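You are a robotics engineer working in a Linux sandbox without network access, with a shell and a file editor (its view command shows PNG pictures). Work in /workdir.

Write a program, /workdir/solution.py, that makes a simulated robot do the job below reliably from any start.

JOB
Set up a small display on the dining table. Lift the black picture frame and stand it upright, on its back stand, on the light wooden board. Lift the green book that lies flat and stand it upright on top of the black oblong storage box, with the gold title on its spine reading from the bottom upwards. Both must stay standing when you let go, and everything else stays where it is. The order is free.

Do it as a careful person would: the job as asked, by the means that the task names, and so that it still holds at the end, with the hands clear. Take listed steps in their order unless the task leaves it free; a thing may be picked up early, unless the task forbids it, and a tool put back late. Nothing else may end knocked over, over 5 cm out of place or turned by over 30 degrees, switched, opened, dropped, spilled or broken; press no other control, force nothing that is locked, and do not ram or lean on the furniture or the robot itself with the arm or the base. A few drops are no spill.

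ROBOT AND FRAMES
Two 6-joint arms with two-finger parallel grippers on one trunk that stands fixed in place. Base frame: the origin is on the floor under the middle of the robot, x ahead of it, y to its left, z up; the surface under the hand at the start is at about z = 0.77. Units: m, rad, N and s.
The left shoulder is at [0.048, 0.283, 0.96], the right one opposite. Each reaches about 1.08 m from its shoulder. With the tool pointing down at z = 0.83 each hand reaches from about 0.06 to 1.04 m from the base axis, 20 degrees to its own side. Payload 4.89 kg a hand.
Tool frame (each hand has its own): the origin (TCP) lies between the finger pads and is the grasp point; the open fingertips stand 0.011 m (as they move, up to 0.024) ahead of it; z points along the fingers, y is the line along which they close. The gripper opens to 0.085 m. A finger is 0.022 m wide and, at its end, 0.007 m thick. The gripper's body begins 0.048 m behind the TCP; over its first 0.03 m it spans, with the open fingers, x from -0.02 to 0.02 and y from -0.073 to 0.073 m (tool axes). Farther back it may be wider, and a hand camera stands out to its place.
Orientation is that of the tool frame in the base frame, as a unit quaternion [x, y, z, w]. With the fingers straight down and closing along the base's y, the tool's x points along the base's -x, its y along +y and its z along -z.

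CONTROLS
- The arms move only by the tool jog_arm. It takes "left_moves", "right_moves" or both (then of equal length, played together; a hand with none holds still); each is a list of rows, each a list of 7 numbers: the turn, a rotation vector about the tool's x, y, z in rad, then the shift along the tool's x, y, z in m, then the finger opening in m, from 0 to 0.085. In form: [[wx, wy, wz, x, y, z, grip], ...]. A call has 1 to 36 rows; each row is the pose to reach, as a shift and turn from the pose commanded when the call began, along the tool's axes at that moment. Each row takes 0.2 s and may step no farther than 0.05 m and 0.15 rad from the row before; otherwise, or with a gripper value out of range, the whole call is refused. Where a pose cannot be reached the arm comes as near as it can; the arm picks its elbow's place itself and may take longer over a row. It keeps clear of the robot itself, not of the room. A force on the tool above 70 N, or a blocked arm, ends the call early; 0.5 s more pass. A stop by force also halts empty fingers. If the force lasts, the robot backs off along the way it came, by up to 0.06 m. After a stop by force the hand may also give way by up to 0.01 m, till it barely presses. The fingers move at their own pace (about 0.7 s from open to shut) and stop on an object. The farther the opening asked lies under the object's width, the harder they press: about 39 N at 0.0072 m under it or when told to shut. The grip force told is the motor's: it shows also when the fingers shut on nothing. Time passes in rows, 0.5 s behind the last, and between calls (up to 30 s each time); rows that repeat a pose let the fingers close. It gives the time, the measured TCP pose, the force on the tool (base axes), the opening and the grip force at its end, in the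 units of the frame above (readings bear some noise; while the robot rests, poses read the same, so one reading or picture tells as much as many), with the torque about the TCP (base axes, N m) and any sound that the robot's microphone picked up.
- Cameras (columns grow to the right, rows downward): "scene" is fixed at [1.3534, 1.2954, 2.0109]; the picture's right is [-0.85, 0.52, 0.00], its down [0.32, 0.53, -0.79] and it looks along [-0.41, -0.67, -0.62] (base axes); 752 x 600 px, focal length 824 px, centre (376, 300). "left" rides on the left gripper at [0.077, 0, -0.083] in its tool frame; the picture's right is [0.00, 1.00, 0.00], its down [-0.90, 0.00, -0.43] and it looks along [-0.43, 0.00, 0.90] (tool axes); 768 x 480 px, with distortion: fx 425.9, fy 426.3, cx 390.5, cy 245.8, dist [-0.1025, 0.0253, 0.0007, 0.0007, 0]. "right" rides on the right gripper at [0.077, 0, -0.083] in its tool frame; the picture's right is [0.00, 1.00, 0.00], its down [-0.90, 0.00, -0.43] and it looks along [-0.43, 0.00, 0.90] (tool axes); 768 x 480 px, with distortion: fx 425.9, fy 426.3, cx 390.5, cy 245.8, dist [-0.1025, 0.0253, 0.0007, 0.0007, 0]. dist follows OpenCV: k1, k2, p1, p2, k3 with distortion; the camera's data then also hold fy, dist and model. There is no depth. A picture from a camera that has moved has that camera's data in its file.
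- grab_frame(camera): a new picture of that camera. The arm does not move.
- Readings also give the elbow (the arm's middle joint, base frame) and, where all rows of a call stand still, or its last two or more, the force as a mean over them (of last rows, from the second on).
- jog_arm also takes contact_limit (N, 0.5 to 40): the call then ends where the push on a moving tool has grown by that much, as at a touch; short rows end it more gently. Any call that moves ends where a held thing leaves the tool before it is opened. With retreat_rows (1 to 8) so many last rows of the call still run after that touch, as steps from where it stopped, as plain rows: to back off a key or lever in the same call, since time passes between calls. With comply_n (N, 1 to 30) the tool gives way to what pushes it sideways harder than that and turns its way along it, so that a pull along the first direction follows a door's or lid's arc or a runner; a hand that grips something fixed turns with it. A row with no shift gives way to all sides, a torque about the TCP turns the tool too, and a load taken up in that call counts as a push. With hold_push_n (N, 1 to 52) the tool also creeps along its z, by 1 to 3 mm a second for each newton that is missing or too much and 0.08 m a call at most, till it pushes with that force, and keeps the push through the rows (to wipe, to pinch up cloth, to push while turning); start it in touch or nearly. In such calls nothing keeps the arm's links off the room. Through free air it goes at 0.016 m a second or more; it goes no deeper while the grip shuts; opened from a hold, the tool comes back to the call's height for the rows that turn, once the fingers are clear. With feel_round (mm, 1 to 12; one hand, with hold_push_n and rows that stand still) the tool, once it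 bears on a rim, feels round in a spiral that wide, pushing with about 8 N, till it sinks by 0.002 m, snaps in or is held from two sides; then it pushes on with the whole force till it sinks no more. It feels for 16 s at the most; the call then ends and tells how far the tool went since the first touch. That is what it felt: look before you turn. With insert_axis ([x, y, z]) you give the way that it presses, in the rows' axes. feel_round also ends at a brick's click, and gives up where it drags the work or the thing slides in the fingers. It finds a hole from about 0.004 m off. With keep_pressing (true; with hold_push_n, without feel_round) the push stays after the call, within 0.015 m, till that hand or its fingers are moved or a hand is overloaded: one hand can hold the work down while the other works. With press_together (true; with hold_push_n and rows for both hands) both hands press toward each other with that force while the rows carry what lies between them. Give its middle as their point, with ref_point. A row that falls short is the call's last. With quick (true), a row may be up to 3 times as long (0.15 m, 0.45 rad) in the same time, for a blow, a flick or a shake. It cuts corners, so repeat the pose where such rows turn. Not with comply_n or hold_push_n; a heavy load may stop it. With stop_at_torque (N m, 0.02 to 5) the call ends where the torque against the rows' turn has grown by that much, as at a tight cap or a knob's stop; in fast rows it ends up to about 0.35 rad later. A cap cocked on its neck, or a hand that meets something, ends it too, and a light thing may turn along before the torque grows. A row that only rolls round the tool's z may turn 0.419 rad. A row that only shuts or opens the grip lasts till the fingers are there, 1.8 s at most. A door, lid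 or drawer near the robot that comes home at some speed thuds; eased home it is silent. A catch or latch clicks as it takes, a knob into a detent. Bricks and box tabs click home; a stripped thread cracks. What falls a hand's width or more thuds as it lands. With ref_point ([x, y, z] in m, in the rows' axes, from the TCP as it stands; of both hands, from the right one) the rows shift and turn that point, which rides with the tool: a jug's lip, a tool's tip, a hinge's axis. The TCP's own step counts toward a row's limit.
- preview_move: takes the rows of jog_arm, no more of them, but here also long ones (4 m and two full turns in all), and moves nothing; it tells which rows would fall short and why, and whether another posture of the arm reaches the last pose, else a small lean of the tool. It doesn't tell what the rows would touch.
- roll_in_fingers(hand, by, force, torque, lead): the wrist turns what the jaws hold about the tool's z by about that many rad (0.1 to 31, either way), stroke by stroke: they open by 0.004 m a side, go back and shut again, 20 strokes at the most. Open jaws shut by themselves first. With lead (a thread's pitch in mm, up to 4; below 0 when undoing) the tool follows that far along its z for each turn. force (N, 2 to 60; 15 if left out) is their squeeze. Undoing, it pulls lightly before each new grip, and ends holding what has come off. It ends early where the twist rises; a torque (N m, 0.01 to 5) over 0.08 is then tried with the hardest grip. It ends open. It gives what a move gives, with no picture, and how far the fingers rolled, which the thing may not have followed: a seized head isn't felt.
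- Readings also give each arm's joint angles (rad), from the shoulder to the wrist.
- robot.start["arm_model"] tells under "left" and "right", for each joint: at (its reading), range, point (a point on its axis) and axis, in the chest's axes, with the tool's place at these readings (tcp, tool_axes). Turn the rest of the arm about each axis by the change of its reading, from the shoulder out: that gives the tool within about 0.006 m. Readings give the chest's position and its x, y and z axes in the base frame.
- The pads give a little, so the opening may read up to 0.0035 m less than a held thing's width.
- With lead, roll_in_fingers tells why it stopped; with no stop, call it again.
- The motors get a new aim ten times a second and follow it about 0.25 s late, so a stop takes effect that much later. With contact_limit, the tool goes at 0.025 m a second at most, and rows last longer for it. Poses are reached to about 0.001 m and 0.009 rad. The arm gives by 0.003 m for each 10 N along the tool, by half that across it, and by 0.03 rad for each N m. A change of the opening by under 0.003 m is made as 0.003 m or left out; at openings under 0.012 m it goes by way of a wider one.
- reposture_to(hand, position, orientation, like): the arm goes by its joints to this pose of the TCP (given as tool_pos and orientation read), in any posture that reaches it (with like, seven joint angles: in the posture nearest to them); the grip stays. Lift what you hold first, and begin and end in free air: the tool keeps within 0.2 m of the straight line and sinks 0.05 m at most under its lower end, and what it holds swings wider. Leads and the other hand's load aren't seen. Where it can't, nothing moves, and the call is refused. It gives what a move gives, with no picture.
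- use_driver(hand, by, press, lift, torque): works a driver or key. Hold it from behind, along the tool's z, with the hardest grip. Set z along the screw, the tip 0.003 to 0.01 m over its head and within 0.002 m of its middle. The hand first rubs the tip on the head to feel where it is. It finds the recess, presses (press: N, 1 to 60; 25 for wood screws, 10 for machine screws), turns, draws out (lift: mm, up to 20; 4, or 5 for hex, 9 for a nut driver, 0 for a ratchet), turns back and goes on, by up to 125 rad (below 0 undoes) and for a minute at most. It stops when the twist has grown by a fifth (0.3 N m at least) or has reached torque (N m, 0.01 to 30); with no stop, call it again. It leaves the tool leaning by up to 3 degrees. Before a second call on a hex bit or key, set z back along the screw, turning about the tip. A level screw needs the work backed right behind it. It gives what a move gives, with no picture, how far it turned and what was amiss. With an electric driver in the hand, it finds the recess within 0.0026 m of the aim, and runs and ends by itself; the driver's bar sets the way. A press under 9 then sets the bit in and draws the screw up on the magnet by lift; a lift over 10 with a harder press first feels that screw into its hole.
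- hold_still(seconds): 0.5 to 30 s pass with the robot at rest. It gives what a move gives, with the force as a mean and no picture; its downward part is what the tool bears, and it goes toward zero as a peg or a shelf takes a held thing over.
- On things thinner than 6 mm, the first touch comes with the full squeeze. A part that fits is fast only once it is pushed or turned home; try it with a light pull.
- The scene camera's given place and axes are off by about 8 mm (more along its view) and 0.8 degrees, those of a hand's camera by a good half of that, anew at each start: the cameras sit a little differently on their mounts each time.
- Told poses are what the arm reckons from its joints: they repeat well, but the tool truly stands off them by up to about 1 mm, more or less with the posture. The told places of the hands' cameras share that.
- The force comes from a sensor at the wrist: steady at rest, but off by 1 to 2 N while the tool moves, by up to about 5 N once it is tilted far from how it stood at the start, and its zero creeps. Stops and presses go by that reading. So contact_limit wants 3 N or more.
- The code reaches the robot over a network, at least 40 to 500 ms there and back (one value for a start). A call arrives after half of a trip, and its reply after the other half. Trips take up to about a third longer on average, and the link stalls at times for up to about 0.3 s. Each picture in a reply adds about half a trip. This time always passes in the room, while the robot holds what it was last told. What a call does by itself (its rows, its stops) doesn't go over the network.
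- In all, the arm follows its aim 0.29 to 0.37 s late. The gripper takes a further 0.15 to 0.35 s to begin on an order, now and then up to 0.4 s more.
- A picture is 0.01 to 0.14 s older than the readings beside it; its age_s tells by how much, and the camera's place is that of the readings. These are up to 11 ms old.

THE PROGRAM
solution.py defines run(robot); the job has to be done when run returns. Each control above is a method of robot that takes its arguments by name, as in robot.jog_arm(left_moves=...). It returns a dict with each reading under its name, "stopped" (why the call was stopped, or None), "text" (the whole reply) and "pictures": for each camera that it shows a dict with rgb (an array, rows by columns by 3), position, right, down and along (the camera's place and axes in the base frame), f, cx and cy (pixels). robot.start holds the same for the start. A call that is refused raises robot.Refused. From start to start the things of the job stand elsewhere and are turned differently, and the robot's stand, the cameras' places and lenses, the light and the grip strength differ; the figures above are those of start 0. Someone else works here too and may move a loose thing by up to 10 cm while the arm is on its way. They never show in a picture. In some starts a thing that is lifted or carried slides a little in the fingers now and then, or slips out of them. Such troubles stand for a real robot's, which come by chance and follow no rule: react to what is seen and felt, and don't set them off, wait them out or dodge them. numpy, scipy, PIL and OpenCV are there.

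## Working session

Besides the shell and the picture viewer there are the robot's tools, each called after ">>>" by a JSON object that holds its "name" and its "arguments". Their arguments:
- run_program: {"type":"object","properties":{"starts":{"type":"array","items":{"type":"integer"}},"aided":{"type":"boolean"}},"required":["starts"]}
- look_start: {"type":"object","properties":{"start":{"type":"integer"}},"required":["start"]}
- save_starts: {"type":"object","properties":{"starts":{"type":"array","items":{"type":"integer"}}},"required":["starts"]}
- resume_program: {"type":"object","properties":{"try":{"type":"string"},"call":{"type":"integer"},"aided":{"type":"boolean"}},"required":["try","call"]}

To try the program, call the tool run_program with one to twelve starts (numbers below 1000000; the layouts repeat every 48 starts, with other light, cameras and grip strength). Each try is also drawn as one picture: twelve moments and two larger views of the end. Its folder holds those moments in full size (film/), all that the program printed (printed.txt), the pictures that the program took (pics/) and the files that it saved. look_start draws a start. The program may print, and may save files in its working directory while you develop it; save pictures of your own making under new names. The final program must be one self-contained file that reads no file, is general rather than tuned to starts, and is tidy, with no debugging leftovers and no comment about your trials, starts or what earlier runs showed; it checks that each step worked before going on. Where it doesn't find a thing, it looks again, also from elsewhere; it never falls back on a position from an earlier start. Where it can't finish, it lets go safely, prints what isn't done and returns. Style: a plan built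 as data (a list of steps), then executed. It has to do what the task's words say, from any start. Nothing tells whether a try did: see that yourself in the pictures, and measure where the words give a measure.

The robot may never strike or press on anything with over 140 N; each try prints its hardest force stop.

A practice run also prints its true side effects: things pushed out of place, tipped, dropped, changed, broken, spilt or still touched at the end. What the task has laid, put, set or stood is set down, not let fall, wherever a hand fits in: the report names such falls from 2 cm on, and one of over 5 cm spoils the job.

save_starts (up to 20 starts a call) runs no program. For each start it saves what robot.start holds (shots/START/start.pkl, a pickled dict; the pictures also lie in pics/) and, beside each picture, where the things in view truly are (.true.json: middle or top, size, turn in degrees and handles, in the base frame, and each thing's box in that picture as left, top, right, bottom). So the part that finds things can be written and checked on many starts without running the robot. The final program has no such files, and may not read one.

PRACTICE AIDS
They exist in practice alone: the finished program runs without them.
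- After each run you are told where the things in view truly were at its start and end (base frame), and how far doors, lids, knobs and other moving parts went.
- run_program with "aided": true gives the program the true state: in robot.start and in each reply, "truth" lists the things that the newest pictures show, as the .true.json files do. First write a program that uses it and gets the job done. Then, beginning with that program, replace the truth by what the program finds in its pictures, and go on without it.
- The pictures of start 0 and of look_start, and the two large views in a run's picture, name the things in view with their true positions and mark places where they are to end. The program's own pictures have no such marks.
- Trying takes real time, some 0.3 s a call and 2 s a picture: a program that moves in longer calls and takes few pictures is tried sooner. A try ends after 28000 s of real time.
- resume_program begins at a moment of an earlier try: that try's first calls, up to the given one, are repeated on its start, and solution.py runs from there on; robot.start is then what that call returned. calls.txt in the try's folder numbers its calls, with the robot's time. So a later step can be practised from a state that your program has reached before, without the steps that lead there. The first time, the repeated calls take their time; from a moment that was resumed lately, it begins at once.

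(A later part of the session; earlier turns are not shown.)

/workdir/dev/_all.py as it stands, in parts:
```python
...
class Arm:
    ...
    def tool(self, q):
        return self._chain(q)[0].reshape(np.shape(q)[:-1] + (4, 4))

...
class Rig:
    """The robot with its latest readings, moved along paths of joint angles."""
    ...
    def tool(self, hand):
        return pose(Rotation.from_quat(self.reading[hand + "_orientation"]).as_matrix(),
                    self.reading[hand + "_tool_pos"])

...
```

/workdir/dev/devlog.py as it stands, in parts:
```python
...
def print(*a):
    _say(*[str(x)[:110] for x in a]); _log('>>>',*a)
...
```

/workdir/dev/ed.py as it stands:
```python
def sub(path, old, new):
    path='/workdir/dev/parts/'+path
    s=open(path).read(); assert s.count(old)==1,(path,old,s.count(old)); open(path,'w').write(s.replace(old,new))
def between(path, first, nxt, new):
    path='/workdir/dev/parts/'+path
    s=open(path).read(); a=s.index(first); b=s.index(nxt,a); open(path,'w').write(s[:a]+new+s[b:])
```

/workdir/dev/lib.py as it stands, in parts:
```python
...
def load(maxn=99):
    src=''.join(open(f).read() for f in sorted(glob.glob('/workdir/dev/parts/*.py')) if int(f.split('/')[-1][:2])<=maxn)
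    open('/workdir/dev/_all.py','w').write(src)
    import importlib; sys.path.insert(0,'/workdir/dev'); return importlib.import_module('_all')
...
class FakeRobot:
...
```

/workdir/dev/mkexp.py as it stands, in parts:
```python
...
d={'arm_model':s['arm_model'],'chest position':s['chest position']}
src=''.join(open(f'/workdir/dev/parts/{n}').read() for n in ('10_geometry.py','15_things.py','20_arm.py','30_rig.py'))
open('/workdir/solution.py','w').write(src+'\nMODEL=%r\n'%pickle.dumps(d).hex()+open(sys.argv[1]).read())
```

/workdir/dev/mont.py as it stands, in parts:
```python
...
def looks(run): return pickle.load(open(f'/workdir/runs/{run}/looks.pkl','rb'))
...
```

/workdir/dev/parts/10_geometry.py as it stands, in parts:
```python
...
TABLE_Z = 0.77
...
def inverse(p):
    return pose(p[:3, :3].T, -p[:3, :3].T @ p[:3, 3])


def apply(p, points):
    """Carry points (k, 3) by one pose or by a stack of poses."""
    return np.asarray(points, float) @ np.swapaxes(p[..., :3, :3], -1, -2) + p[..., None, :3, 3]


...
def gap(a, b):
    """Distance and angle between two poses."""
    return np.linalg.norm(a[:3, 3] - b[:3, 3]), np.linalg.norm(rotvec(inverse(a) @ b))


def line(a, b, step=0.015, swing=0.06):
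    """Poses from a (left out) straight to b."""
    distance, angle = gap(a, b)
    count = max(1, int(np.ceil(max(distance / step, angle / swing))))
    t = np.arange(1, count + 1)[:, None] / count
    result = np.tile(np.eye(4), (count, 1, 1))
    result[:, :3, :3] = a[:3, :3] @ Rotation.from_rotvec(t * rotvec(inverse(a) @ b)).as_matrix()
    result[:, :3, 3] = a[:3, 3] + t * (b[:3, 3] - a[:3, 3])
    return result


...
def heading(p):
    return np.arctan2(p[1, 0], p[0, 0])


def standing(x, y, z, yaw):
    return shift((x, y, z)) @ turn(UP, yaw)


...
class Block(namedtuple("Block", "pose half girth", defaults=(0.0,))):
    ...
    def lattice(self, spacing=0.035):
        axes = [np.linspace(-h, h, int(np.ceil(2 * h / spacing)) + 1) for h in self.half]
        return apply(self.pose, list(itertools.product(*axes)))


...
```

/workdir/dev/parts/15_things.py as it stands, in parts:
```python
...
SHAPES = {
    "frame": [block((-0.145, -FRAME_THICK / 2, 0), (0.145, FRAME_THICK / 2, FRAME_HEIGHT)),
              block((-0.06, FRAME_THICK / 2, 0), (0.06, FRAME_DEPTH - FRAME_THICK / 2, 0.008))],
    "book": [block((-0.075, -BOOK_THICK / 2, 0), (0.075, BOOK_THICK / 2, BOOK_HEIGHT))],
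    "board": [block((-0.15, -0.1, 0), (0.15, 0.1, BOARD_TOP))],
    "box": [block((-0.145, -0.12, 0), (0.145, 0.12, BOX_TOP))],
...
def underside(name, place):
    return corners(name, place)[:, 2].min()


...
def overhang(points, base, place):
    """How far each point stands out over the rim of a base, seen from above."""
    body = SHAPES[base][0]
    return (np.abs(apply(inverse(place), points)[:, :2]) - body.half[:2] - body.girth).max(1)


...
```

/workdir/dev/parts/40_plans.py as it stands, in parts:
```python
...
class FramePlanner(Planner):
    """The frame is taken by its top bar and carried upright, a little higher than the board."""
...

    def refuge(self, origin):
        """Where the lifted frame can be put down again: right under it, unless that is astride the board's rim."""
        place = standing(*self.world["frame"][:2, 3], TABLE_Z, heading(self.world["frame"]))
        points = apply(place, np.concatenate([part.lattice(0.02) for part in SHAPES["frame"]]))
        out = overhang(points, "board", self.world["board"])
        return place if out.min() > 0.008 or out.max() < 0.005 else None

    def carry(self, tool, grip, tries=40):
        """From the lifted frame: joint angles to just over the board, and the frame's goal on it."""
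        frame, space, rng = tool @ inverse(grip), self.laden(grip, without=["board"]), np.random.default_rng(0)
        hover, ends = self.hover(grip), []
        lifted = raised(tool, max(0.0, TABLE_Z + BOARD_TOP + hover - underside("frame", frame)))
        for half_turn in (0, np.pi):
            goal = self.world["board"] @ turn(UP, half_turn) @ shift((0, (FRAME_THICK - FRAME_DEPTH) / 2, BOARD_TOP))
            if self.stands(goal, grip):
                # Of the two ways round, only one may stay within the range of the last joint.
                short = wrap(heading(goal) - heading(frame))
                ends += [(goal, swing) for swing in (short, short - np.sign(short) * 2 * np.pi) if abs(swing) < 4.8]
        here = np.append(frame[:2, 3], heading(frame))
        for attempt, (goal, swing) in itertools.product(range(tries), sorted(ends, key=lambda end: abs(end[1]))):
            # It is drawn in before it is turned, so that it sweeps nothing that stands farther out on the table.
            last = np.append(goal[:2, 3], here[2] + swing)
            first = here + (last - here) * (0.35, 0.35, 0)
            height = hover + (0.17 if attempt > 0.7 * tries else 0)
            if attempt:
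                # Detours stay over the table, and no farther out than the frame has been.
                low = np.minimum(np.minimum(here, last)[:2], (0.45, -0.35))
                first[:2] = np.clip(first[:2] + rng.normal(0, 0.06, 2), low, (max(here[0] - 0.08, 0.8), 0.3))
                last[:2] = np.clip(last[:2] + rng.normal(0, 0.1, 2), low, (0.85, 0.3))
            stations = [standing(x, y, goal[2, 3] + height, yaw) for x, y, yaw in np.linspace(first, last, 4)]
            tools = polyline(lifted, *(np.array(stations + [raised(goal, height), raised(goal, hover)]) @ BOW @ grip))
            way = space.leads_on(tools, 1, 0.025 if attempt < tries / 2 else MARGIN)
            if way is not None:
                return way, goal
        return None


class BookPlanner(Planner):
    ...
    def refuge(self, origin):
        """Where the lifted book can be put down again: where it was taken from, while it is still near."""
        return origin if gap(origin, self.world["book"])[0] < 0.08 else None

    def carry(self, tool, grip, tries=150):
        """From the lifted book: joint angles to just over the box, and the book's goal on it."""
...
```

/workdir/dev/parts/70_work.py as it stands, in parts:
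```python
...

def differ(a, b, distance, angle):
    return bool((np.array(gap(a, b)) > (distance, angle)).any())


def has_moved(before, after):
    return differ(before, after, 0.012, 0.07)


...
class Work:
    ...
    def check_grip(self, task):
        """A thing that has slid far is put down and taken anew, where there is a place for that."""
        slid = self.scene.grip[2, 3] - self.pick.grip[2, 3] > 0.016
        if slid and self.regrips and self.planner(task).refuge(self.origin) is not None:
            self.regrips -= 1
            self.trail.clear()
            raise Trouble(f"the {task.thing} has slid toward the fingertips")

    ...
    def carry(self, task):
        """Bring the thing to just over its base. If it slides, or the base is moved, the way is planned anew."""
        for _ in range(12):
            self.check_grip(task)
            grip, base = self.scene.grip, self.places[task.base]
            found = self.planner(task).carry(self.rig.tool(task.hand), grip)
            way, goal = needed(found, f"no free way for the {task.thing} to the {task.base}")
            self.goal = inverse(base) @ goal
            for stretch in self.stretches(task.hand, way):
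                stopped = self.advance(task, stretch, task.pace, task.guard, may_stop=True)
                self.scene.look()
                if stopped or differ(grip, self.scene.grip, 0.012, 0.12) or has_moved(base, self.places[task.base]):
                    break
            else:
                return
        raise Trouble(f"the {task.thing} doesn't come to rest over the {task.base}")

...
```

```bash
cd /workdir; awk '/frame lift/{c++} c>=1' runs/028_start52/log.txt | awk '/book watch/{exit} {print}' | sed -e 's/book\[[^]]*\]//; s/box\[[^]]*\]//; s/ q \[[^]]*\]//; s/{.contact_limit.: /{/; s/the force on the tool changed.*/FORCE/' | cut -c1-170; grep -A12 "book grasp" runs/028_start174/log.txt | cut -c1-200
```

```text
frame lift
    jog right 8  59.9 p [0.829 0.011 1.115] F [1.5, 0.0, -6.4] w 0.022  
  look 59.9 cpu 0.7   frame[0 1 1]  board[0 1 0] grip [0.004 0.002 0.327]
frame carry
>>> frame: the frame has slid toward the fingertips
  look 59.9 cpu 1.2   frame[0 1 1]  board[0 1 0] grip [0.004 0.002 0.327]
    jog right 13 {9} 65.3 p [0.825 0.003 1.098] F [1.4, -0.1, -4.5] w 0.022 stopped in row 11 (right hand): FORCE
    jog right 10  72.1 p [0.825 0.003 1.097] F [1.9, -0.1, 0.2] w 0.0851  
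    jog right 10  74.9 p [0.746 0.001 1.182] F [1.8, 0.0, 0.2] w 0.0851  
  look 74.9 cpu 0.7   frame[1 0 0]MOVED[ -4.  -5. -19.]  board[0 1 0]
frame watch
    jog right 20  80.6 p [ 0.372 -0.348  1.43 ] F [0.4, 0.0, -0.5] w 0.0851  
  look 80.6 cpu 0.9   frame[1 0 0]  board[0 1 0]
frame draw_nearer
frame reach_for
    jog right 17  86.2 p [ 0.776 -0.109  1.232] F [1.1, 0.1, 0.6] w 0.0851  
  look 86.2 cpu 0.8   frame[1 0 0]  board[0 0 0]
    jog right 7  89.5 p [0.806 0.015 1.134] F [1.0, 0.3, 0.1] w 0.0851  
  look 89.5 cpu 1.6   frame[1 0 0]  board[0 1 0]
  pick (-22, 1, 0) None
frame grasp
    jog right 10 {6} 95.3 p [0.828 0.001 1.068] F [0.7, 0.2, 0.7] w 0.0851  
  look 95.3 cpu 0.9   frame[1 0 0]  board[0 1 0]
    jog right 8  100.1 p [0.828 0.001 1.068] F [0.6, -0.1, 0.6] w 0.0228  
frame deepen
frame lift
    jog right 9  102.7 p [0.818 0.001 1.116] F [0.9, 0.3, -6.9] w 0.0228  
  look 102.7 cpu 0.8   frame[0 0 0]  board[0 1 0] grip [0.001 0.    0.297]
frame carry
    jog right 22 {4.5} 109.2 p [ 0.75  -0.071  1.12 ] F [0.0, -0.3, 0.9] w 0.0236 stopped in row 17 (right hand): FORCE
  look 111.3 cpu 1.0   frame[1 0 0]  board[0 1 0] grip [-0.007  0.001  0.349]
    jog right 28 {4.5} 113.8 p [ 0.752 -0.071  1.119] F [1.8, -0.6, -1.3] w 0.022 stopped in row 3 (right hand): FORCE
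  look 115.9 cpu 0.9   frame[1 1 0]  board[0 1 0] grip [-0.007  0.001  0.349]
    jog right 28 {4.5} 118.3 p [ 0.752 -0.071  1.119] F [1.2, -0.1, -1.9] w 0.022 stopped in row 2 (right hand): FORCE
  look 120.4 cpu 0.8   frame[1 0 0]  board[0 1 0] grip [-0.007  0.001  0.349]
    jog right 28 {4.5} 122.7 p [ 0.751 -0.071  1.119] F [1.8, -0.1, -3.0] w 0.022 stopped in row 3 (right hand): FORCE
  look 124.8 cpu 1.1   frame[1 1 0]  board[0 1 0] grip [-0.007  0.001  0.349]
    jog right 28 {4.5} 127.4 p [ 0.752 -0.071  1.119] F [0.8, -0.1, -1.2] w 0.022 stopped in row 2 (right hand): FORCE
  look 129.5 cpu 1.3   frame[0 0 0]  board[0 1 0] grip [-0.007  0.001  0.349]
    jog right 28 {4.5} 132.3 p [ 0.751 -0.071  1.119] F [0.9, -0.1, -1.9] w 0.022 stopped in row 2 (right hand): FORCE
  look 134.4 cpu 1.3   frame[1 0 0]  board[0 1 0] grip [-0.007  0.001  0.349]
    jog right 28 {4.5} 137.3 p [ 0.751 -0.071  1.119] F [1.1, 0.2, -2.1] w 0.022 stopped in row 3 (right hand): FORCE
  look 139.4 cpu 0.9   frame[0 1 0]  board[0 1 0] grip [-0.007  0.001  0.349]
    jog right 28 {4.5} 141.8 p [ 0.751 -0.071  1.119] F [1.0, 0.0, -2.7] w 0.022 stopped in row 2 (right hand): FORCE
  look 143.9 cpu 0.8   frame[1 1 0]  board[0 1 0] grip [-0.007  0.001  0.349]
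    jog right 28 {4.5} 146.2 p [ 0.751 -0.072  1.119] F [1.5, 0.2, -1.2] w 0.022 stopped in row 3 (right hand): FORCE
  look 148.3 cpu 0.7   frame[0 1 0]  board[-1  1  0] grip [-0.008  0.001  0.349]
    jog right 28 {4.5} 150.6 p [ 0.751 -0.071  1.119] F [1.2, 0.2, -1.6] w 0.022 stopped in row 3 (right hand): FORCE
  look 152.7 cpu 0.6   frame[1 0 0]  board[-1  1  0] grip [-0.008  0.001  0.349]
    jog right 28 {4.5} 154.7 p [ 0.751 -0.071  1.118] F [1.3, -0.4, -0.6] w 0.022 stopped in row 2 (right hand): FORCE
  look 156.8 cpu 0.6   frame[1 1 0]  board[-1  1  0] grip [-0.008  0.001  0.349]
    jog right 28 {4.5} 158.8 p [ 0.751 -0.071  1.118] F [1.5, -0.3, -1.7] w 0.022 stopped in row 2 (right hand): FORCE
  look 160.9 cpu 0.7   frame[1 1 0]  board[0 2 0] grip [-0.007  0.001  0.348]
>>> frame: the frame doesn't come to rest over the board
    jog right 3 {12} 163.2 p [ 0.751 -0.071  1.118] F [0.5, 0.2, -2.6] w 0.022  
    jog right 3 {12} 164.6 p [ 0.751 -0.071  1.118] F [-0.1, -0.1, -2.8] w 0.022  
    jog right 3 {12} 165.9 p [ 0.751 -0.071  1.118] F [2.3, -0.9, -2.3] w 0.022  
    jog right 3 {12} 167.4 p [ 0.751 -0.071  1.118] F [1.5, 0.5, -3.2] w 0.022  
    jog right 3 {12} 168.8 p [ 0.751 -0.072  1.118] F [1.0, 0.4, -3.1] w 0.022  
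    jog right 3 {12} 170.1 p [ 0.751 -0.071  1.119] F [2.4, -0.5, -2.1] w 0.022  
    jog right 3 {12} 171.5 p [ 0.751 -0.072  1.118] F [2.1, 0.1, -3.3] w 0.022  
    jog right 3 {12} 172.9 p [ 0.751 -0.071  1.119] F [1.7, 0.8, -5.2] w 0.022  
    jog right 3 {12} 174.2 p [ 0.751 -0.071  1.119] F [1.1, 0.6, -5.8] w 0.022  
    jog right 3 {12} 175.6 p [ 0.751 -0.071  1.119] F [1.4, 0.3, -6.4] w 0.022  
    jog right 3 {12} 176.9 p [ 0.75  -0.072  1.12 ] F [1.4, 0.3, -6.7] w 0.022  
    jog right 10 {12} 181.8 p [ 0.817 -0.     1.117] F [0.9, -0.6, 2.1] w 0.0224  
  look 181.8 cpu 0.6   frame[1 1 0]  board[0 3 0] grip [-0.007  0.003  0.348]
    jog right 18 {9} 186.6 p [ 0.794 -0.035  1.119] F [0.2, 0.3, 1.6] w 0.0224 stopped in row 16 (right hand): FORCE
    jog right 10  193.4 p [ 0.794 -0.034  1.118] F [1.8, 0.1, -0.2] w 0.0847  
    jog right 10  196.2 p [ 0.723 -0.048  1.203] F [1.2, 0.0, 0.0] w 0.0847  
  look 196.2 cpu 0.7   frame[1 1 0]MOVED[-11. -17.  -6.]  board[0 1 0]
frame watch
    jog right 19  201.8 p [ 0.37  -0.349  1.426] F [0.6, 0.0, -0.7] w 0.0847  
    jog left 4  203.3 p [0.353 0.338 1.445] F [0.3, 0.4, 0.1] w 0.0851  
  look 203.3 cpu 0.6   frame[1 0 0]  board[0 1 0]
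frame draw_nearer
frame reach_for
    jog right 16  208.3 p [ 0.745 -0.143  1.244] F [0.4, 0.1, -0.4] w 0.0847  
  look 208.3 cpu 0.7   frame[0 1 0]  board[-1  0  0]
    jog right 7  211.6 p [ 0.782 -0.025  1.136] F [0.1, 0.4, -0.2] w 0.0847  
  look 211.6 cpu 0.6   frame[1 0 0]  board[0 2 0]
  pick (-5, 1, 0) None
frame grasp
    jog right 12 {6} 216.6 p [ 0.789 -0.029  1.065] F [0.5, 0.5, 0.1] w 0.0847  
  look 216.6 cpu 0.7   frame[1 1 0]  board[0 2 0]
    jog right 8  221.3 p [ 0.789 -0.029  1.065] F [0.3, 0.1, 0.2] w 0.022  
frame deepen
frame lift
    jog right 9  224.7 p [ 0.776 -0.03   1.118] F [2.0, -0.5, 2.4] w 0.022  
  look 224.7 cpu 0.8   frame[1 0 0]  board[0 2 0] grip [0.001 0.    0.348]
frame carry
>>> frame: the frame has slid toward the fingertips
  look 224.7 cpu 0.7   frame[1 0 0]  board[0 3 0] grip [0.001 0.    0.348]
    jog right 9 {9} 229.0 p [ 0.773 -0.035  1.118] F [1.6, -0.2, 0.6] w 0.022 stopped in row 7 (right hand): FORCE
    jog right 10  235.8 p [ 0.772 -0.035  1.118] F [0.3, 0.2, -0.1] w 0.0851  
    jog right 10  238.6 p [ 0.726 -0.057  1.171] F [0.8, 0.4, -0.2] w 0.0851  
  look 238.6 cpu 0.7   frame[0 0 0]  board[0 2 0]
frame watch
    jog right 19  244.1 p [ 0.37  -0.349  1.426] F [0.7, 0.1, -0.6] w 0.0851  
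  look 244.1 cpu 0.8   frame[0 0 0]  board[0 1 0]
frame draw_nearer
frame reach_for
    jog right 15  249.4 p [ 0.727 -0.155  1.254] F [0.2, 0.1, -0.6] w 0.0851  
  look 249.4 cpu 0.6   frame[0 1 0]  board[0 0 0]
    jog right 7  252.5 p [ 0.773 -0.036  1.136] F [0.2, -0.1, -0.4] w 0.0851  
  look 252.5 cpu 0.6   frame[0 0 0]  board[0 2 0]
  pick (0, 1, 0) None
frame grasp
    jog right 12 {6} 257.5 p [ 0.774 -0.036  1.066] F [0.3, 0.0, -0.1] w 0.0851  
  look 257.5 cpu 0.8   frame[0 0 0]  board[0 2 0]
    jog right 8  262.2 p [ 0.774 -0.036  1.066] F [-0.2, -0.2, -0.1] w 0.022  
frame deepen
frame lift
    jog right 9  264.8 p [ 0.763 -0.035  1.116] F [0.6, 0.1, -7.9] w 0.022  
  look 264.8 cpu 1.1   frame[0 0 0]  board[-1  2  0] grip [-0.001  0.     0.296]
frame carry
    jog right 23 {4.5} 273.4 p [ 0.673 -0.148  1.116] F [0.5, 0.5, -7.2] w 0.022  
  look 273.4 cpu 1.1   frame[0 0 0]  board[-1  1  0] grip [-0.001  0.     0.296]
    jog right 23 {4.5} 280.1 p [ 0.618 -0.223  1.116] F [0.4, 0.6, -7.1] w 0.022  
    jog right 23 {4.5} 285.4 p [ 0.557 -0.297  1.115] F [0.6, 0.1, -7.1] w 0.022  
  look 285.4 cpu 1.1   frame[-1  0  0]  board[0 1 0] grip [-0.     0.     0.296]
frame set_down
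    jog right 14 {9} 289.7 p [ 0.554 -0.289  1.089] F [0.2, 0.1, -5.6] w 0.022 stopped in row 11 (right hand): FORCE
  look 291.8 cpu 1.1   frame[-1  0  0]  board[1 2 0] grip [0.    0.    0.299]
frame let_go
    jog right 10  296.6 p [ 0.554 -0.288  1.089] F [0.2, 0.1, -0.3] w 0.0851  
    jog right 9  299.1 p [ 0.506 -0.301  1.174] F [0.3, 0.3, -0.1] w 0.0851  
  look 299.1 cpu 1.1   frame[0 1 0]  board[0 1 0]
frame inspect
    jog right 10  303.4 p [ 0.362 -0.366  1.411] F [0.3, 0.2, -0.1] w 0.0851  
    jog left 5  305.1 p [0.334 0.325 1.449] F [-0.1, 0.0, 0.1] w 0.0851  
  look 305.1 cpu 0.7   frame[1 1 0]  board[1 1 0]
book grasp
    jog left 8 {'contact_limit': 6} 111.6 p [0.444 0.23  0.933] q [ 0.33  0.06  2.63  1.12 -1.9  -1.57] F [1.6, 0.5, 1.2] w 0.0851  
  look 111.6 cpu 1.3  book[ 3 -1  0] frame[2 1 0] box[ 1 -1  0] board[3 1 0]
    jog left 8  117.0 p [0.444 0.23  0.933] q [ 0.33  0.06  2.63  1.13 -1.9  -1.57] F [1.9, 0.0, 1.0] w 0.0258  
book deepen
    jog left 10  119.8 p [0.431 0.23  0.933] q [ 0.35  0.04  2.66  1.14 -1.93 -1.57] F [1.0, 0.0, -1.8] w 0.0258  
    jog left 10  124.6 p [0.431 0.23  0.933] q [ 0.36  0.04  2.65  1.12 -1.93 -1.57] F [1.4, -0.3, 0.6] w 0.0851  
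    jog left 4 {'contact_limit': 6} 126.2 p [0.444 0.23  0.932] q [ 0.33  0.06  2.63  1.14 -1.91 -1.58] F [2.0, 0.3, 1.8] w 0.0851  
  look 126.2 cpu 1.6  book[ 3 -1  0] frame[2 1 0] box[ 1 -1  0] board[3 1 0]
    jog left 8  131.9 p [0.444 0.23  0.933] q [ 0.33  0.06  2.63  1.13 -1.91 -1.58] F [1.9, -0.1, 2.2] w 0.0258  
book lift
    jog left 7  134.1 p [0.444 0.23  0.978] q [ 0.33 -0.12  2.58  0.9  -1.91 -1.58] F [2.1, -0.4, -4.7] w 0.0258  
  look 134.1 cpu 2.2  book[ 3 -1  0] frame[1 1 0] box[ 1 -1  0] board[3 1 0] grip [0.    0.    0.171]
```

```bash
cd /workdir/dev; python - <<'EOF'
from ed import *
between('40_plans.py','''    def refuge(self, origin):
        """Where the lifted frame''','    def carry(self, tool, grip, tries=40)','''    def refuge(self, origin):
        """Where the held frame can be put down again: right under it, unless that is astride the board's rim."""
        frame = self.world["frame"]
        place = standing(*frame[:2, 3], TABLE_Z, heading(frame))
        points = apply(place, np.concatenate([part.lattice(0.02) for part in SHAPES["frame"]]))
        out = overhang(points, "board", self.world["board"])
        is_down = not differ(frame, place, 0.005, 0.05)
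        return place if is_down or out.min() > 0.008 or out.max() < 0.005 else None

''')
between('70_work.py','def differ(','def has_moved','')
sub('10_geometry.py','''def line(''','''def differ(a, b, distance, angle):
    return bool((np.array(gap(a, b)) > (distance, angle)).any())


def line(''')
sub('70_work.py','''        for _ in range(12):
            self.check_grip(task)
''','''        stopped = ""
        for _ in range(12):
            self.check_grip(task)
            if "force" in stopped:
                # If the thing has come down on something, its own weight would trip the guard again.
                self.lift(task)
''')
EOF
./build.sh dev; cat > r3.py <<'EOF'
import sys; sys.path.insert(0,'/workdir/dev')
from lib import *
m=load(70)
for d in sorted(glob.glob('../runs/01[4-9]_*')+glob.glob('../runs/02*')):
    try: L=pickle.load(open(d+'/looks.pkl','rb'))
    except Exception: continue
    rig=m.Rig(FakeRobot(int(d.split('start')[1])%48%36)); n=0
    for l in L:
        if l.get('held')!='frame' or 'draw' in l['tag']: continue
        rig.reading=l['reading']; W=l['places']; tool=rig.tool('right'); grip=m.inverse(W['frame'])@tool
        if grip[2,3]<0.33: continue
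        n+=1
        if n>3: continue
        P=m.FramePlanner(rig,W,'right','frame'); f=W['frame']
        lift=P.lift(tool,grip)
        print(d[8:],l['tag'],l['reading']['clock'],'gz %.3f'%grip[2,3],'under %.3f'%(m.underside('frame',f)-0.77),'tilt',f[2,:2],'refuge',P.refuge(None) is not None,'lift',None if lift is None else (P.arm.tool(lift[-1])-tool)[:3,3], 'true tilt',l['truth'].get('standing picture',{}).get('tilt'))
EOF
export OMP_NUM_THREADS=1 OPENBLAS_NUM_THREADS=1; python r3.py
```

```text
1681 ../solution.py
014_start14 frame carry 85.5 gz 0.349 under -0.001 tilt [-0.097  0.063] refuge False lift [0.021 0.028 0.029] true tilt 7
014_start14 frame carry 103.7 gz 0.349 under 0.045 tilt [-0.026  0.039] refuge True lift [-0.009 -0.001 -0.009] true tilt 3
014_start14 frame set_down 108.1 gz 0.348 under 0.020 tilt [-0.002  0.001] refuge True lift [ 0.003 -0.012  0.02 ] true tilt 0
014_start28 frame lift 29.8 gz 0.344 under 0.001 tilt [-0.     0.025] refuge True lift [-0.003  0.001  0.039] true tilt 1
014_start28 frame lift 29.8 gz 0.344 under 0.001 tilt [0.    0.024] refuge True lift [-0.003  0.001  0.039] true tilt 1
014_start28 frame carry 73.1 gz 0.350 under -0.001 tilt [0.002 0.061] refuge True lift [ 0.008 -0.004  0.041] true tilt 3
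014_start29 frame lift 43.6 gz 0.330 under 0.014 tilt [-0.     0.027] refuge True lift [-0.003 -0.     0.025] true tilt 1
014_start4 frame lift 74.9 gz 0.345 under 0.011 tilt [-0.001  0.029] refuge True lift [-0.016 -0.008  0.029] true tilt 2
014_start4 frame lift 74.9 gz 0.345 under 0.011 tilt [-0.    0.03] refuge True lift [-0.017 -0.008  0.029] true tilt 2
014_start4 frame carry 136.6 gz 0.353 under -0.000 tilt [-0.044 -0.076] refuge False lift [0.036 0.022 0.031] true tilt 5
015_start28 frame lift 29.0 gz 0.343 under 0.003 tilt [0.001 0.023] refuge True lift [-0.004  0.001  0.037] true tilt 1
015_start28 frame carry 29.0 gz 0.343 under 0.003 tilt [0.    0.023] refuge True lift [-0.004  0.001  0.037] true tilt 1
015_start28 frame carry 69.7 gz 0.348 under -0.001 tilt [0.001 0.012] refuge True lift [-0.007  0.003  0.04 ] true tilt 1
015_start29 frame lift 38.8 gz 0.347 under -0.001 tilt [-0.004  0.022] refuge True lift [-0.005  0.001  0.04 ] true tilt 1
015_start29 frame carry 38.8 gz 0.348 under -0.002 tilt [-0.004  0.025] refuge True lift [-0.004  0.001  0.041] true tilt 1
016_start14 frame carry 38.8 gz 0.347 under -0.001 tilt [-0.004  0.02 ] refuge True lift [-0.004  0.004  0.04 ] true tilt 1
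016_start14 frame carry 38.8 gz 0.347 under -0.001 tilt [-0.004  0.02 ] refuge True lift [-0.004  0.004  0.04 ] true tilt 1
016_start14 frame lift 80.2 gz 0.332 under 0.014 tilt [-0.002  0.027] refuge True lift [-0.002  0.002  0.026] true tilt 1
016_start58 frame carry 93.9 gz 0.349 under -0.002 tilt [0.004 0.024] refuge True lift [-0.016 -0.001  0.041] true tilt 1
016_start58 frame carry 93.9 gz 0.349 under -0.002 tilt [0.005 0.024] refuge True lift [-0.016 -0.001  0.041] true tilt 1
016_start65 frame carry 47.8 gz 0.351 under -0.001 tilt [-0.001  0.021] refuge True lift [-0.003  0.004  0.04 ] true tilt 1
016_start65 frame carry 47.8 gz 0.351 under -0.001 tilt [-0.001  0.021] refuge True lift [-0.003  0.004  0.041] true tilt 1
018_start112 frame lift 83.3 gz 0.335 under 0.010 tilt [-0.001  0.029] refuge True lift [-0.001 -0.002  0.029] true tilt 2
018_start112 frame carry 83.3 gz 0.335 under 0.010 tilt [-0.001  0.029] refuge True lift [-0.001 -0.002  0.029] true tilt 2
018_start112 frame lift 141.6 gz 0.336 under 0.007 tilt [0.001 0.026] refuge True lift [-0.02  -0.007  0.032] true tilt 1
019_start144 frame lift 30.8 gz 0.334 under 0.011 tilt [0.001 0.029] refuge True lift [-0.002 -0.     0.028] true tilt 2
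019_start144 frame carry 30.8 gz 0.334 under 0.011 tilt [0.001 0.028] refuge True lift [-0.002 -0.     0.028] true tilt 2
019_start144 frame lift 73.0 gz 0.344 under 0.000 tilt [-0.003  0.022] refuge True lift [-0.005  0.001  0.039] true tilt 1
019_start145 frame carry 35.6 gz 0.347 under 0.000 tilt [0.001 0.013] refuge True lift [-0.013 -0.007  0.039] true tilt 1
019_start145 frame carry 35.6 gz 0.347 under -0.000 tilt [0.003 0.013] refuge True lift [-0.012 -0.006  0.039] true tilt 1
019_start147 frame carry 41.4 gz 0.351 under -0.000 tilt [-0.001  0.012] refuge True lift [-0.002  0.008  0.04 ] true tilt 1
019_start147 frame carry 41.4 gz 0.351 under -0.000 tilt [-0.002  0.009] refuge True lift [-0.002  0.009  0.04 ] true tilt 1
020_start162 frame carry 47.0 gz 0.352 under -0.001 tilt [-0.001  0.03 ] refuge True lift [-0.     0.002  0.041] true tilt 1
020_start162 frame carry 47.0 gz 0.352 under -0.001 tilt [-0.001  0.03 ] refuge True lift [-0.     0.002  0.041] true tilt 1
020_start162 frame lift 153.5 gz 0.345 under 0.000 tilt [0.001 0.03 ] refuge True lift [-0.001  0.002  0.039] true tilt 1
021_start175 frame carry 37.6 gz 0.347 under 0.000 tilt [-0.     0.002] refuge True lift [-0.006  0.009  0.039] true tilt 0
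021_start175 frame carry 37.6 gz 0.347 under 0.000 tilt [-0.001  0.002] refuge True lift [-0.006  0.009  0.039] true tilt 0
021_start179 frame lift 40.5 gz 0.350 under -0.001 tilt [-0.004  0.014] refuge True lift [-0.03  -0.013  0.04 ] true tilt 1
021_start179 frame carry 40.5 gz 0.350 under -0.001 tilt [-0.004  0.015] refuge True lift [-0.012 -0.006  0.04 ] true tilt 1
028_start150 frame lift 47.5 gz 0.347 under -0.001 tilt [-0.002  0.024] refuge True lift [-0.015 -0.007  0.04 ] true tilt 1
028_start150 frame carry 47.5 gz 0.347 under -0.001 tilt [-0.002  0.023] refuge True lift [-0.015 -0.006  0.04 ] true tilt 1
028_start150 frame carry 107.9 gz 0.347 under -0.001 tilt [-0.002  0.038] refuge True lift [-0.    -0.001  0.04 ] true tilt 2
028_start153 frame lift 41.2 gz 0.332 under 0.014 tilt [-0.     0.026] refuge True lift [-0.017 -0.006  0.026] true tilt 1
028_start153 frame carry 41.2 gz 0.332 under 0.014 tilt [-0.     0.025] refuge True lift [-0.017 -0.006  0.026] true tilt 1
028_start22 frame lift 35.2 gz 0.341 under 0.004 tilt [0.003 0.016] refuge True lift [-0.015 -0.007  0.035] true tilt 1
028_start22 frame carry 35.2 gz 0.341 under 0.004 tilt [0.003 0.017] refuge True lift [-0.016 -0.006  0.035] true tilt 1
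028_start52 frame carry 111.3 gz 0.349 under -0.001 tilt [0.002 0.026] refuge True lift [0.001 0.003 0.04 ] true tilt 1
028_start52 frame carry 115.9 gz 0.349 under -0.000 tilt [0.002 0.024] refuge True lift [0.001 0.004 0.04 ] true tilt 1
028_start52 frame carry 120.4 gz 0.349 under -0.001 tilt [0.002 0.024] refuge True lift [0.001 0.004 0.04 ] true tilt 1
```

>>> {"name": "run_program", "arguments": {"starts": [14,28,29,4,52,58,62,65,112,144,145,147], "aided": true}}

```text
start 14: the program ran to its end; ended at 250 s after 151 calls; force stops 0; side effects: none; picture: runs/029_start14/film.png
truly, at the start (base frame, m): standing picture middle [0.985, -0.15, 0.935], turned -126.0 degrees; board top [0.53, -0.265, 0.79], turned -163.0 degrees; book middle [0.52, 0.23, 0.933], turned -179.0 degrees; black storage box middle [0.811, 0.3, 0.832], turned -55.0 degrees; tea canister middle [0.52, 0.23, 0.837], turned 180.0 degrees; wooden board middle [0.53, -0.265, 0.78], turned -163.0 degrees
truly, at the end (base frame, m): standing picture middle [0.531, -0.267, 0.955], turned 18.0 degrees; board top [0.53, -0.265, 0.79], turned -163.0 degrees; book middle [0.811, 0.302, 0.995], turned 126.0 degrees; black storage box middle [0.811, 0.3, 0.832], turned -55.0 degrees
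frame: the frame has slid toward the fingertips
frame (-5, 1, 0) slid 5 t 126
MOVED book deepen book [-13.   0.   0.]
book (0, 1) slid -1 t 236
Done: the frame upright on the board.
Done: the book upright on the box.

start 28: the program ran to its end; ended at 191 s after 110 calls; force stops 0; side effects: none; picture: runs/029_start28/film.png
truly, at the start (base frame, m): standing picture middle [0.81, -0.383, 0.935], turned -114.0 degrees; board top [0.461, -0.206, 0.79], turned -110.0 degrees; book middle [0.47, 0.13, 0.933], turned -179.0 degrees; black storage box middle [0.802, 0.19, 0.832], turned 74.0 degrees; tea canister middle [0.47, 0.13, 0.837], turned 180.0 degrees; wooden board middle [0.461, -0.206, 0.78], turned -110.0 degrees
truly, at the end (base frame, m): standing picture middle [0.463, -0.207, 0.955], turned -110.0 degrees; board top [0.461, -0.206, 0.79], turned -110.0 degrees; book middle [0.807, 0.189, 0.995], turned 74.0 degrees; black storage box middle [0.802, 0.19, 0.832], turned 74.0 degrees
frame (0, 1, 0) slid 5 t 62
MOVED book deepen book [-13.   0.   0.]
book (0, 1) slid -2 t 176
Done: the frame upright on the board.
Done: the book upright on the box.

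start 29: the program ran to its end; ended at 217 s after 109 calls; force stops 0; side effects: none; picture: runs/029_start29/film.png
truly, at the start (base frame, m): standing picture middle [0.797, -0.348, 0.935], turned -83.0 degrees; board top [0.492, -0.369, 0.79], turned 176.0 degrees; book middle [0.52, 0.18, 0.933], turned -179.0 degrees; black storage box middle [0.866, 0.31, 0.832], turned -156.0 degrees; wooden board middle [0.492, -0.369, 0.78], turned 176.0 degrees; tea canister middle [0.52, 0.18, 0.837], turned 180.0 degrees
truly, at the end (base frame, m): standing picture middle [0.493, -0.368, 0.955], turned -3.0 degrees; board top [0.492, -0.369, 0.79], turned 176.0 degrees; book middle [0.865, 0.309, 0.995], turned 114.0 degrees; black storage box middle [0.866, 0.31, 0.832], turned -156.0 degrees
frame (0, 1, 0) slid 9 t 66
MOVED book deepen book [-13.   0.   0.]
book (5, 1) slid -0 t 198
Done: the frame upright on the board.
Done: the book upright on the box.

start 4: the program ran to its end; ended at 283 s after 129 calls; force stops 0; side effects: none; picture: runs/029_start4/film.png
truly, at the start (base frame, m): standing picture middle [0.999, -0.147, 0.935], turned 150.0 degrees; board top [0.524, -0.25, 0.79], turned -144.0 degrees; book middle [0.52, 0.13, 0.933], turned -179.0 degrees; black storage box middle [0.919, 0.251, 0.832], turned -138.0 degrees; tea canister middle [0.52, 0.13, 0.837], turned -180.0 degrees; wooden board middle [0.524, -0.25, 0.78], turned -144.0 degrees
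truly, at the end (base frame, m): standing picture middle [0.526, -0.246, 0.955], turned 36.0 degrees; board top [0.524, -0.25, 0.79], turned -144.0 degrees; book middle [0.917, 0.251, 0.995], turned -138.0 degrees; black storage box middle [0.919, 0.251, 0.832], turned -138.0 degrees
MOVED frame draw_nearer frame [-207.  124.    0.]
frame (-22, 1, 0) slid -1 t 123
MOVED book deepen book [-11.   0.   0.]
book (-22, 1) slid -2 t 261
Done: the frame upright on the board.
Done: the book upright on the box.

start 52: the program ran to its end; ended at 217 s after 128 calls; force stops 0; side effects: none; picture: runs/029_start52/film.png
truly, at the start (base frame, m): standing picture middle [0.999, -0.147, 0.935], turned 149.0 degrees; board top [0.524, -0.25, 0.79], turned -144.0 degrees; book middle [0.52, 0.13, 0.933], turned -179.0 degrees; black storage box middle [0.919, 0.251, 0.832], turned -138.0 degrees; tea canister middle [0.52, 0.13, 0.837], turned 180.0 degrees; wooden board middle [0.524, -0.25, 0.78], turned -144.0 degrees
truly, at the end (base frame, m): standing picture middle [0.525, -0.248, 0.955], turned 36.0 degrees; board top [0.524, -0.25, 0.79], turned -144.0 degrees; book middle [0.919, 0.251, 0.995], turned -138.0 degrees; black storage box middle [0.919, 0.251, 0.832], turned -138.0 degrees
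MOVED frame draw_nearer frame [-197.  118.    0.]
frame (-30, 1, 0) slid 6 t 90
MOVED book deepen book [-10.   0.   0.]
book (-22, 1) slid -1 t 201
Done: the frame upright on the board.
Done: the book upright on the box.

start 58: the program ran to its end; ended at 277 s after 125 calls; force stops 0; side effects: none; picture: runs/029_start58/film.png
truly, at the start (base frame, m): standing picture middle [1.054, -0.232, 0.935], turned 51.0 degrees; board top [0.639, -0.334, 0.79], turned -33.0 degrees; book middle [0.52, 0.18, 0.933], turned -179.0 degrees; black storage box middle [0.88, 0.35, 0.832], turned 176.0 degrees; tea canister middle [0.52, 0.18, 0.837], turned 180.0 degrees; wooden board middle [0.639, -0.334, 0.78], turned -33.0 degrees
truly, at the end (base frame, m): standing picture middle [0.638, -0.337, 0.955], turned 147.0 degrees; book middle [0.88, 0.349, 0.995], turned 86.0 degrees; black storage box middle [0.88, 0.35, 0.832], turned 176.0 degrees
MOVED frame draw_nearer frame [-131. -167.    0.]
frame (30, -1, 0) slid -0 t 121
MOVED book deepen book [-13.   0.   0.]
book (5, 1) slid -1 t 257
Done: the frame upright on the board.
Done: the book upright on the box.

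start 62: the program ran to its end; ended at 186 s after 113 calls; force stops 0; side effects: none; picture: runs/029_start62/film.png
truly, at the start (base frame, m): standing picture middle [0.985, -0.15, 0.935], turned -126.0 degrees; board top [0.53, -0.265, 0.79], turned -163.0 degrees; book middle [0.52, 0.23, 0.933], turned -179.0 degrees; black storage box middle [0.811, 0.3, 0.832], turned -55.0 degrees; tea canister middle [0.52, 0.23, 0.837], turned 180.0 degrees; wooden board middle [0.53, -0.265, 0.78], turned -163.0 degrees
truly, at the end (base frame, m): standing picture middle [0.532, -0.267, 0.955], turned -163.0 degrees; board top [0.53, -0.265, 0.79], turned -163.0 degrees; book middle [0.811, 0.303, 0.995], turned 125.0 degrees; black storage box middle [0.811, 0.3, 0.832], turned -55.0 degrees
frame (-30, 1, 0) slid -0 t 60
MOVED book deepen book [-12.   0.   0.]
book (0, 1) slid -2 t 173
Done: the frame upright on the board.
Done: the book upright on the box.

start 65: the program ran to its end; ended at 428 s after 246 calls; force stops 0; side effects: none; picture: runs/029_start65/film.png
truly, at the start (base frame, m): standing picture middle [1.075, -0.389, 0.935], turned -135.0 degrees; board top [0.501, -0.096, 0.79], turned -48.0 degrees; book middle [0.57, 0.18, 0.933], turned -179.0 degrees; black storage box middle [0.879, 0.294, 0.832], turned 154.0 degrees; tea canister middle [0.57, 0.18, 0.837], turned 180.0 degrees; wooden board middle [0.501, -0.096, 0.78], turned -48.0 degrees
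truly, at the end (base frame, m): standing picture middle [0.501, -0.097, 0.955], turned -48.0 degrees; board top [0.501, -0.096, 0.79], turned -48.0 degrees; book middle [0.878, 0.294, 0.995], turned 63.0 degrees; black storage box middle [0.879, 0.294, 0.832], turned 154.0 degrees
frame: the frame has slid toward the fingertips
frame: the frame has slid toward the fingertips
frame: the frame has slid toward the fingertips
MOVED frame carry frame [  2.  -3. -16.]
frame: the frame has slid toward the fingertips
MOVED frame carry frame [  4.  -5. -21.]
frame (0, 1, 0) slid 7 t 286
MOVED book deepen book [-13.   0.   0.]
book (10, 1) slid -2 t 410
Done: the frame upright on the board.
Done: the book upright on the box.

start 112: the program ran to its end; ended at 279 s after 124 calls; force stops 0; side effects: none; picture: runs/029_start112/film.png
truly, at the start (base frame, m): standing picture middle [1.086, -0.209, 0.935], turned -6.0 degrees; board top [0.555, -0.363, 0.79], turned 51.0 degrees; book middle [0.52, 0.18, 0.933], turned -179.0 degrees; black storage box middle [0.799, 0.321, 0.832], turned 113.0 degrees; tea canister middle [0.52, 0.18, 0.837], turned 180.0 degrees; wooden board middle [0.555, -0.363, 0.78], turned 51.0 degrees
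truly, at the end (base frame, m): standing picture middle [0.554, -0.363, 0.955], turned 52.0 degrees; board top [0.555, -0.363, 0.79], turned 51.0 degrees; book middle [0.8, 0.322, 0.995], turned 113.0 degrees; black storage box middle [0.799, 0.321, 0.832], turned 113.0 degrees
MOVED frame draw_nearer frame [-140.   16.    0.]
frame (15, 1, 0) slid 17 t 115
MOVED book deepen book [-13.   1.   0.]
book (0, 1) slid -3 t 257
Done: the frame upright on the board.
Done: the book upright on the box.

start 144: the program ran to its end; ended at 188 s after 122 calls; force stops 0; side effects: none; picture: runs/029_start144/film.png
truly, at the start (base frame, m): standing picture middle [0.906, -0.076, 0.935], turned -92.0 degrees; board top [0.545, -0.216, 0.79], turned -40.0 degrees; book middle [0.52, 0.23, 0.933], turned -179.0 degrees; black storage box middle [0.881, 0.292, 0.832], turned 80.0 degrees; wooden board middle [0.545, -0.216, 0.78], turned -40.0 degrees; tea canister middle [0.52, 0.23, 0.837], turned -180.0 degrees
truly, at the end (base frame, m): standing picture middle [0.545, -0.214, 0.955], turned -40.0 degrees; board top [0.545, -0.216, 0.79], turned -40.0 degrees; book middle [0.879, 0.293, 0.995], turned 80.0 degrees; black storage box middle [0.881, 0.292, 0.832], turned 80.0 degrees
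frame (-30, 1, 0) slid 6 t 66
MOVED book deepen book [-13.   0.   0.]
book (10, 1) slid -2 t 174
Done: the frame upright on the board.
Done: the book upright on the box.

start 145: the program ran to its end; ended at 220 s after 140 calls; force stops 0; side effects: none; picture: runs/029_start145/film.png
truly, at the start (base frame, m): standing picture middle [0.815, -0.211, 0.935], turned 64.0 degrees; board top [0.472, -0.153, 0.79], turned 0.0 degrees; book middle [0.52, 0.13, 0.933], turned -179.0 degrees; black storage box middle [0.9, 0.209, 0.832], turned 145.0 degrees; tea canister middle [0.52, 0.13, 0.837], turned 180.0 degrees; wooden board middle [0.472, -0.153, 0.78], turned 0.0 degrees
truly, at the end (base frame, m): standing picture middle [0.473, -0.152, 0.955], turned -1.0 degrees; board top [0.472, -0.153, 0.79], turned 0.0 degrees; book middle [0.902, 0.21, 0.995], turned -125.0 degrees; black storage box middle [0.9, 0.209, 0.832], turned 145.0 degrees
frame: the frame has slid toward the fingertips
MOVED frame carry frame [ -5.   3. -24.]
frame (0, 1, 0) slid 7 t 95
MOVED book deepen book [-12.   0.   0.]
book (-15, 1) slid -1 t 203
Done: the frame upright on the board.
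Done: the book upright on the box.

start 147: the program ran to its end; ended at 203 s after 110 calls; force stops 0; side effects: none; picture: runs/029_start147/film.png
truly, at the start (base frame, m): standing picture middle [0.929, -0.292, 0.935], turned -163.0 degrees; board top [0.57, -0.135, 0.79], turned -1.0 degrees; book middle [0.57, 0.18, 0.933], turned -179.0 degrees; black storage box middle [0.837, 0.2, 0.832], turned -57.0 degrees; tea canister middle [0.57, 0.18, 0.837], turned -180.0 degrees
truly, at the end (base frame, m): standing picture middle [0.57, -0.134, 0.955], turned -1.0 degrees; board top [0.57, -0.135, 0.79], turned -1.0 degrees; book middle [0.838, 0.201, 0.995], turned 124.0 degrees; black storage box middle [0.837, 0.2, 0.832], turned -57.0 degrees
frame (-15, 1, 0) slid 3 t 69
MOVED book deepen book [-13.   0.   0.]
book (5, 1) slid -1 t 187
Done: the frame upright on the board.
Done: the book upright on the box.
```

```bash
cd /workdir && cat dev/build.sh && ./dev/build.sh && wc -l solution.py && ls dev dev/parts runs | head -100
```

```text
#!/bin/sh
cd /workdir/dev
if [ "$1" = dev ]; then cat parts/*.py devlog.py > ../solution.py; else cat parts/*.py > ../solution.py; fi
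python -m pyflakes ../solution.py 2>/dev/null; python -c "import ast;ast.parse(open('/workdir/solution.py').read())"; wc -l ../solution.py
1612 ../solution.py
1612 solution.py
dev:
_all.py
aided1.py
build.sh
col.py
com.py
d1.py
data.py
devlog.py
ed.py
exp1.py
exp2.py
exp3.py
exp4.py
final_v1.py
kin0.py
lib.py
m1.py
mkexp.py
mont.py
o1.txt
o2.txt
p1.py
p2.py
p3.py
p4.py
p5.py
p6.py
parts
parts_v1
parts_v2
r1.py
r2.py
r3.py
reach.py
sheet0.png
sheet1.png
sheet2.png
sheet3.png
sheet4.png
sheet5.png
summ.py
t1.py
t10.py
t11.py
t2.py
t3.py
t4.py
t5.py
t6.py
t7.py
t8.py
t9.py
title.py
v.png
v1.png
z.py
z2.py

dev/parts:
10_geometry.py
15_things.py
20_arm.py
30_rig.py
40_plans.py
50_view.py
60_sight.py
70_work.py

runs:
003_start5
004_start23
004_start29
005_start0
005_start10
005_start21
005_start24
006_start5
007_start0
007_start1
007_start11
007_start12
007_start13
007_start2
007_start3
007_start4
007_start6
007_start7
007_start8
007_start9
008_start0
008_start21
008_start4
008_start9
009_start0
009_start21
009_start4
009_start9
010_start1
010_start10
```

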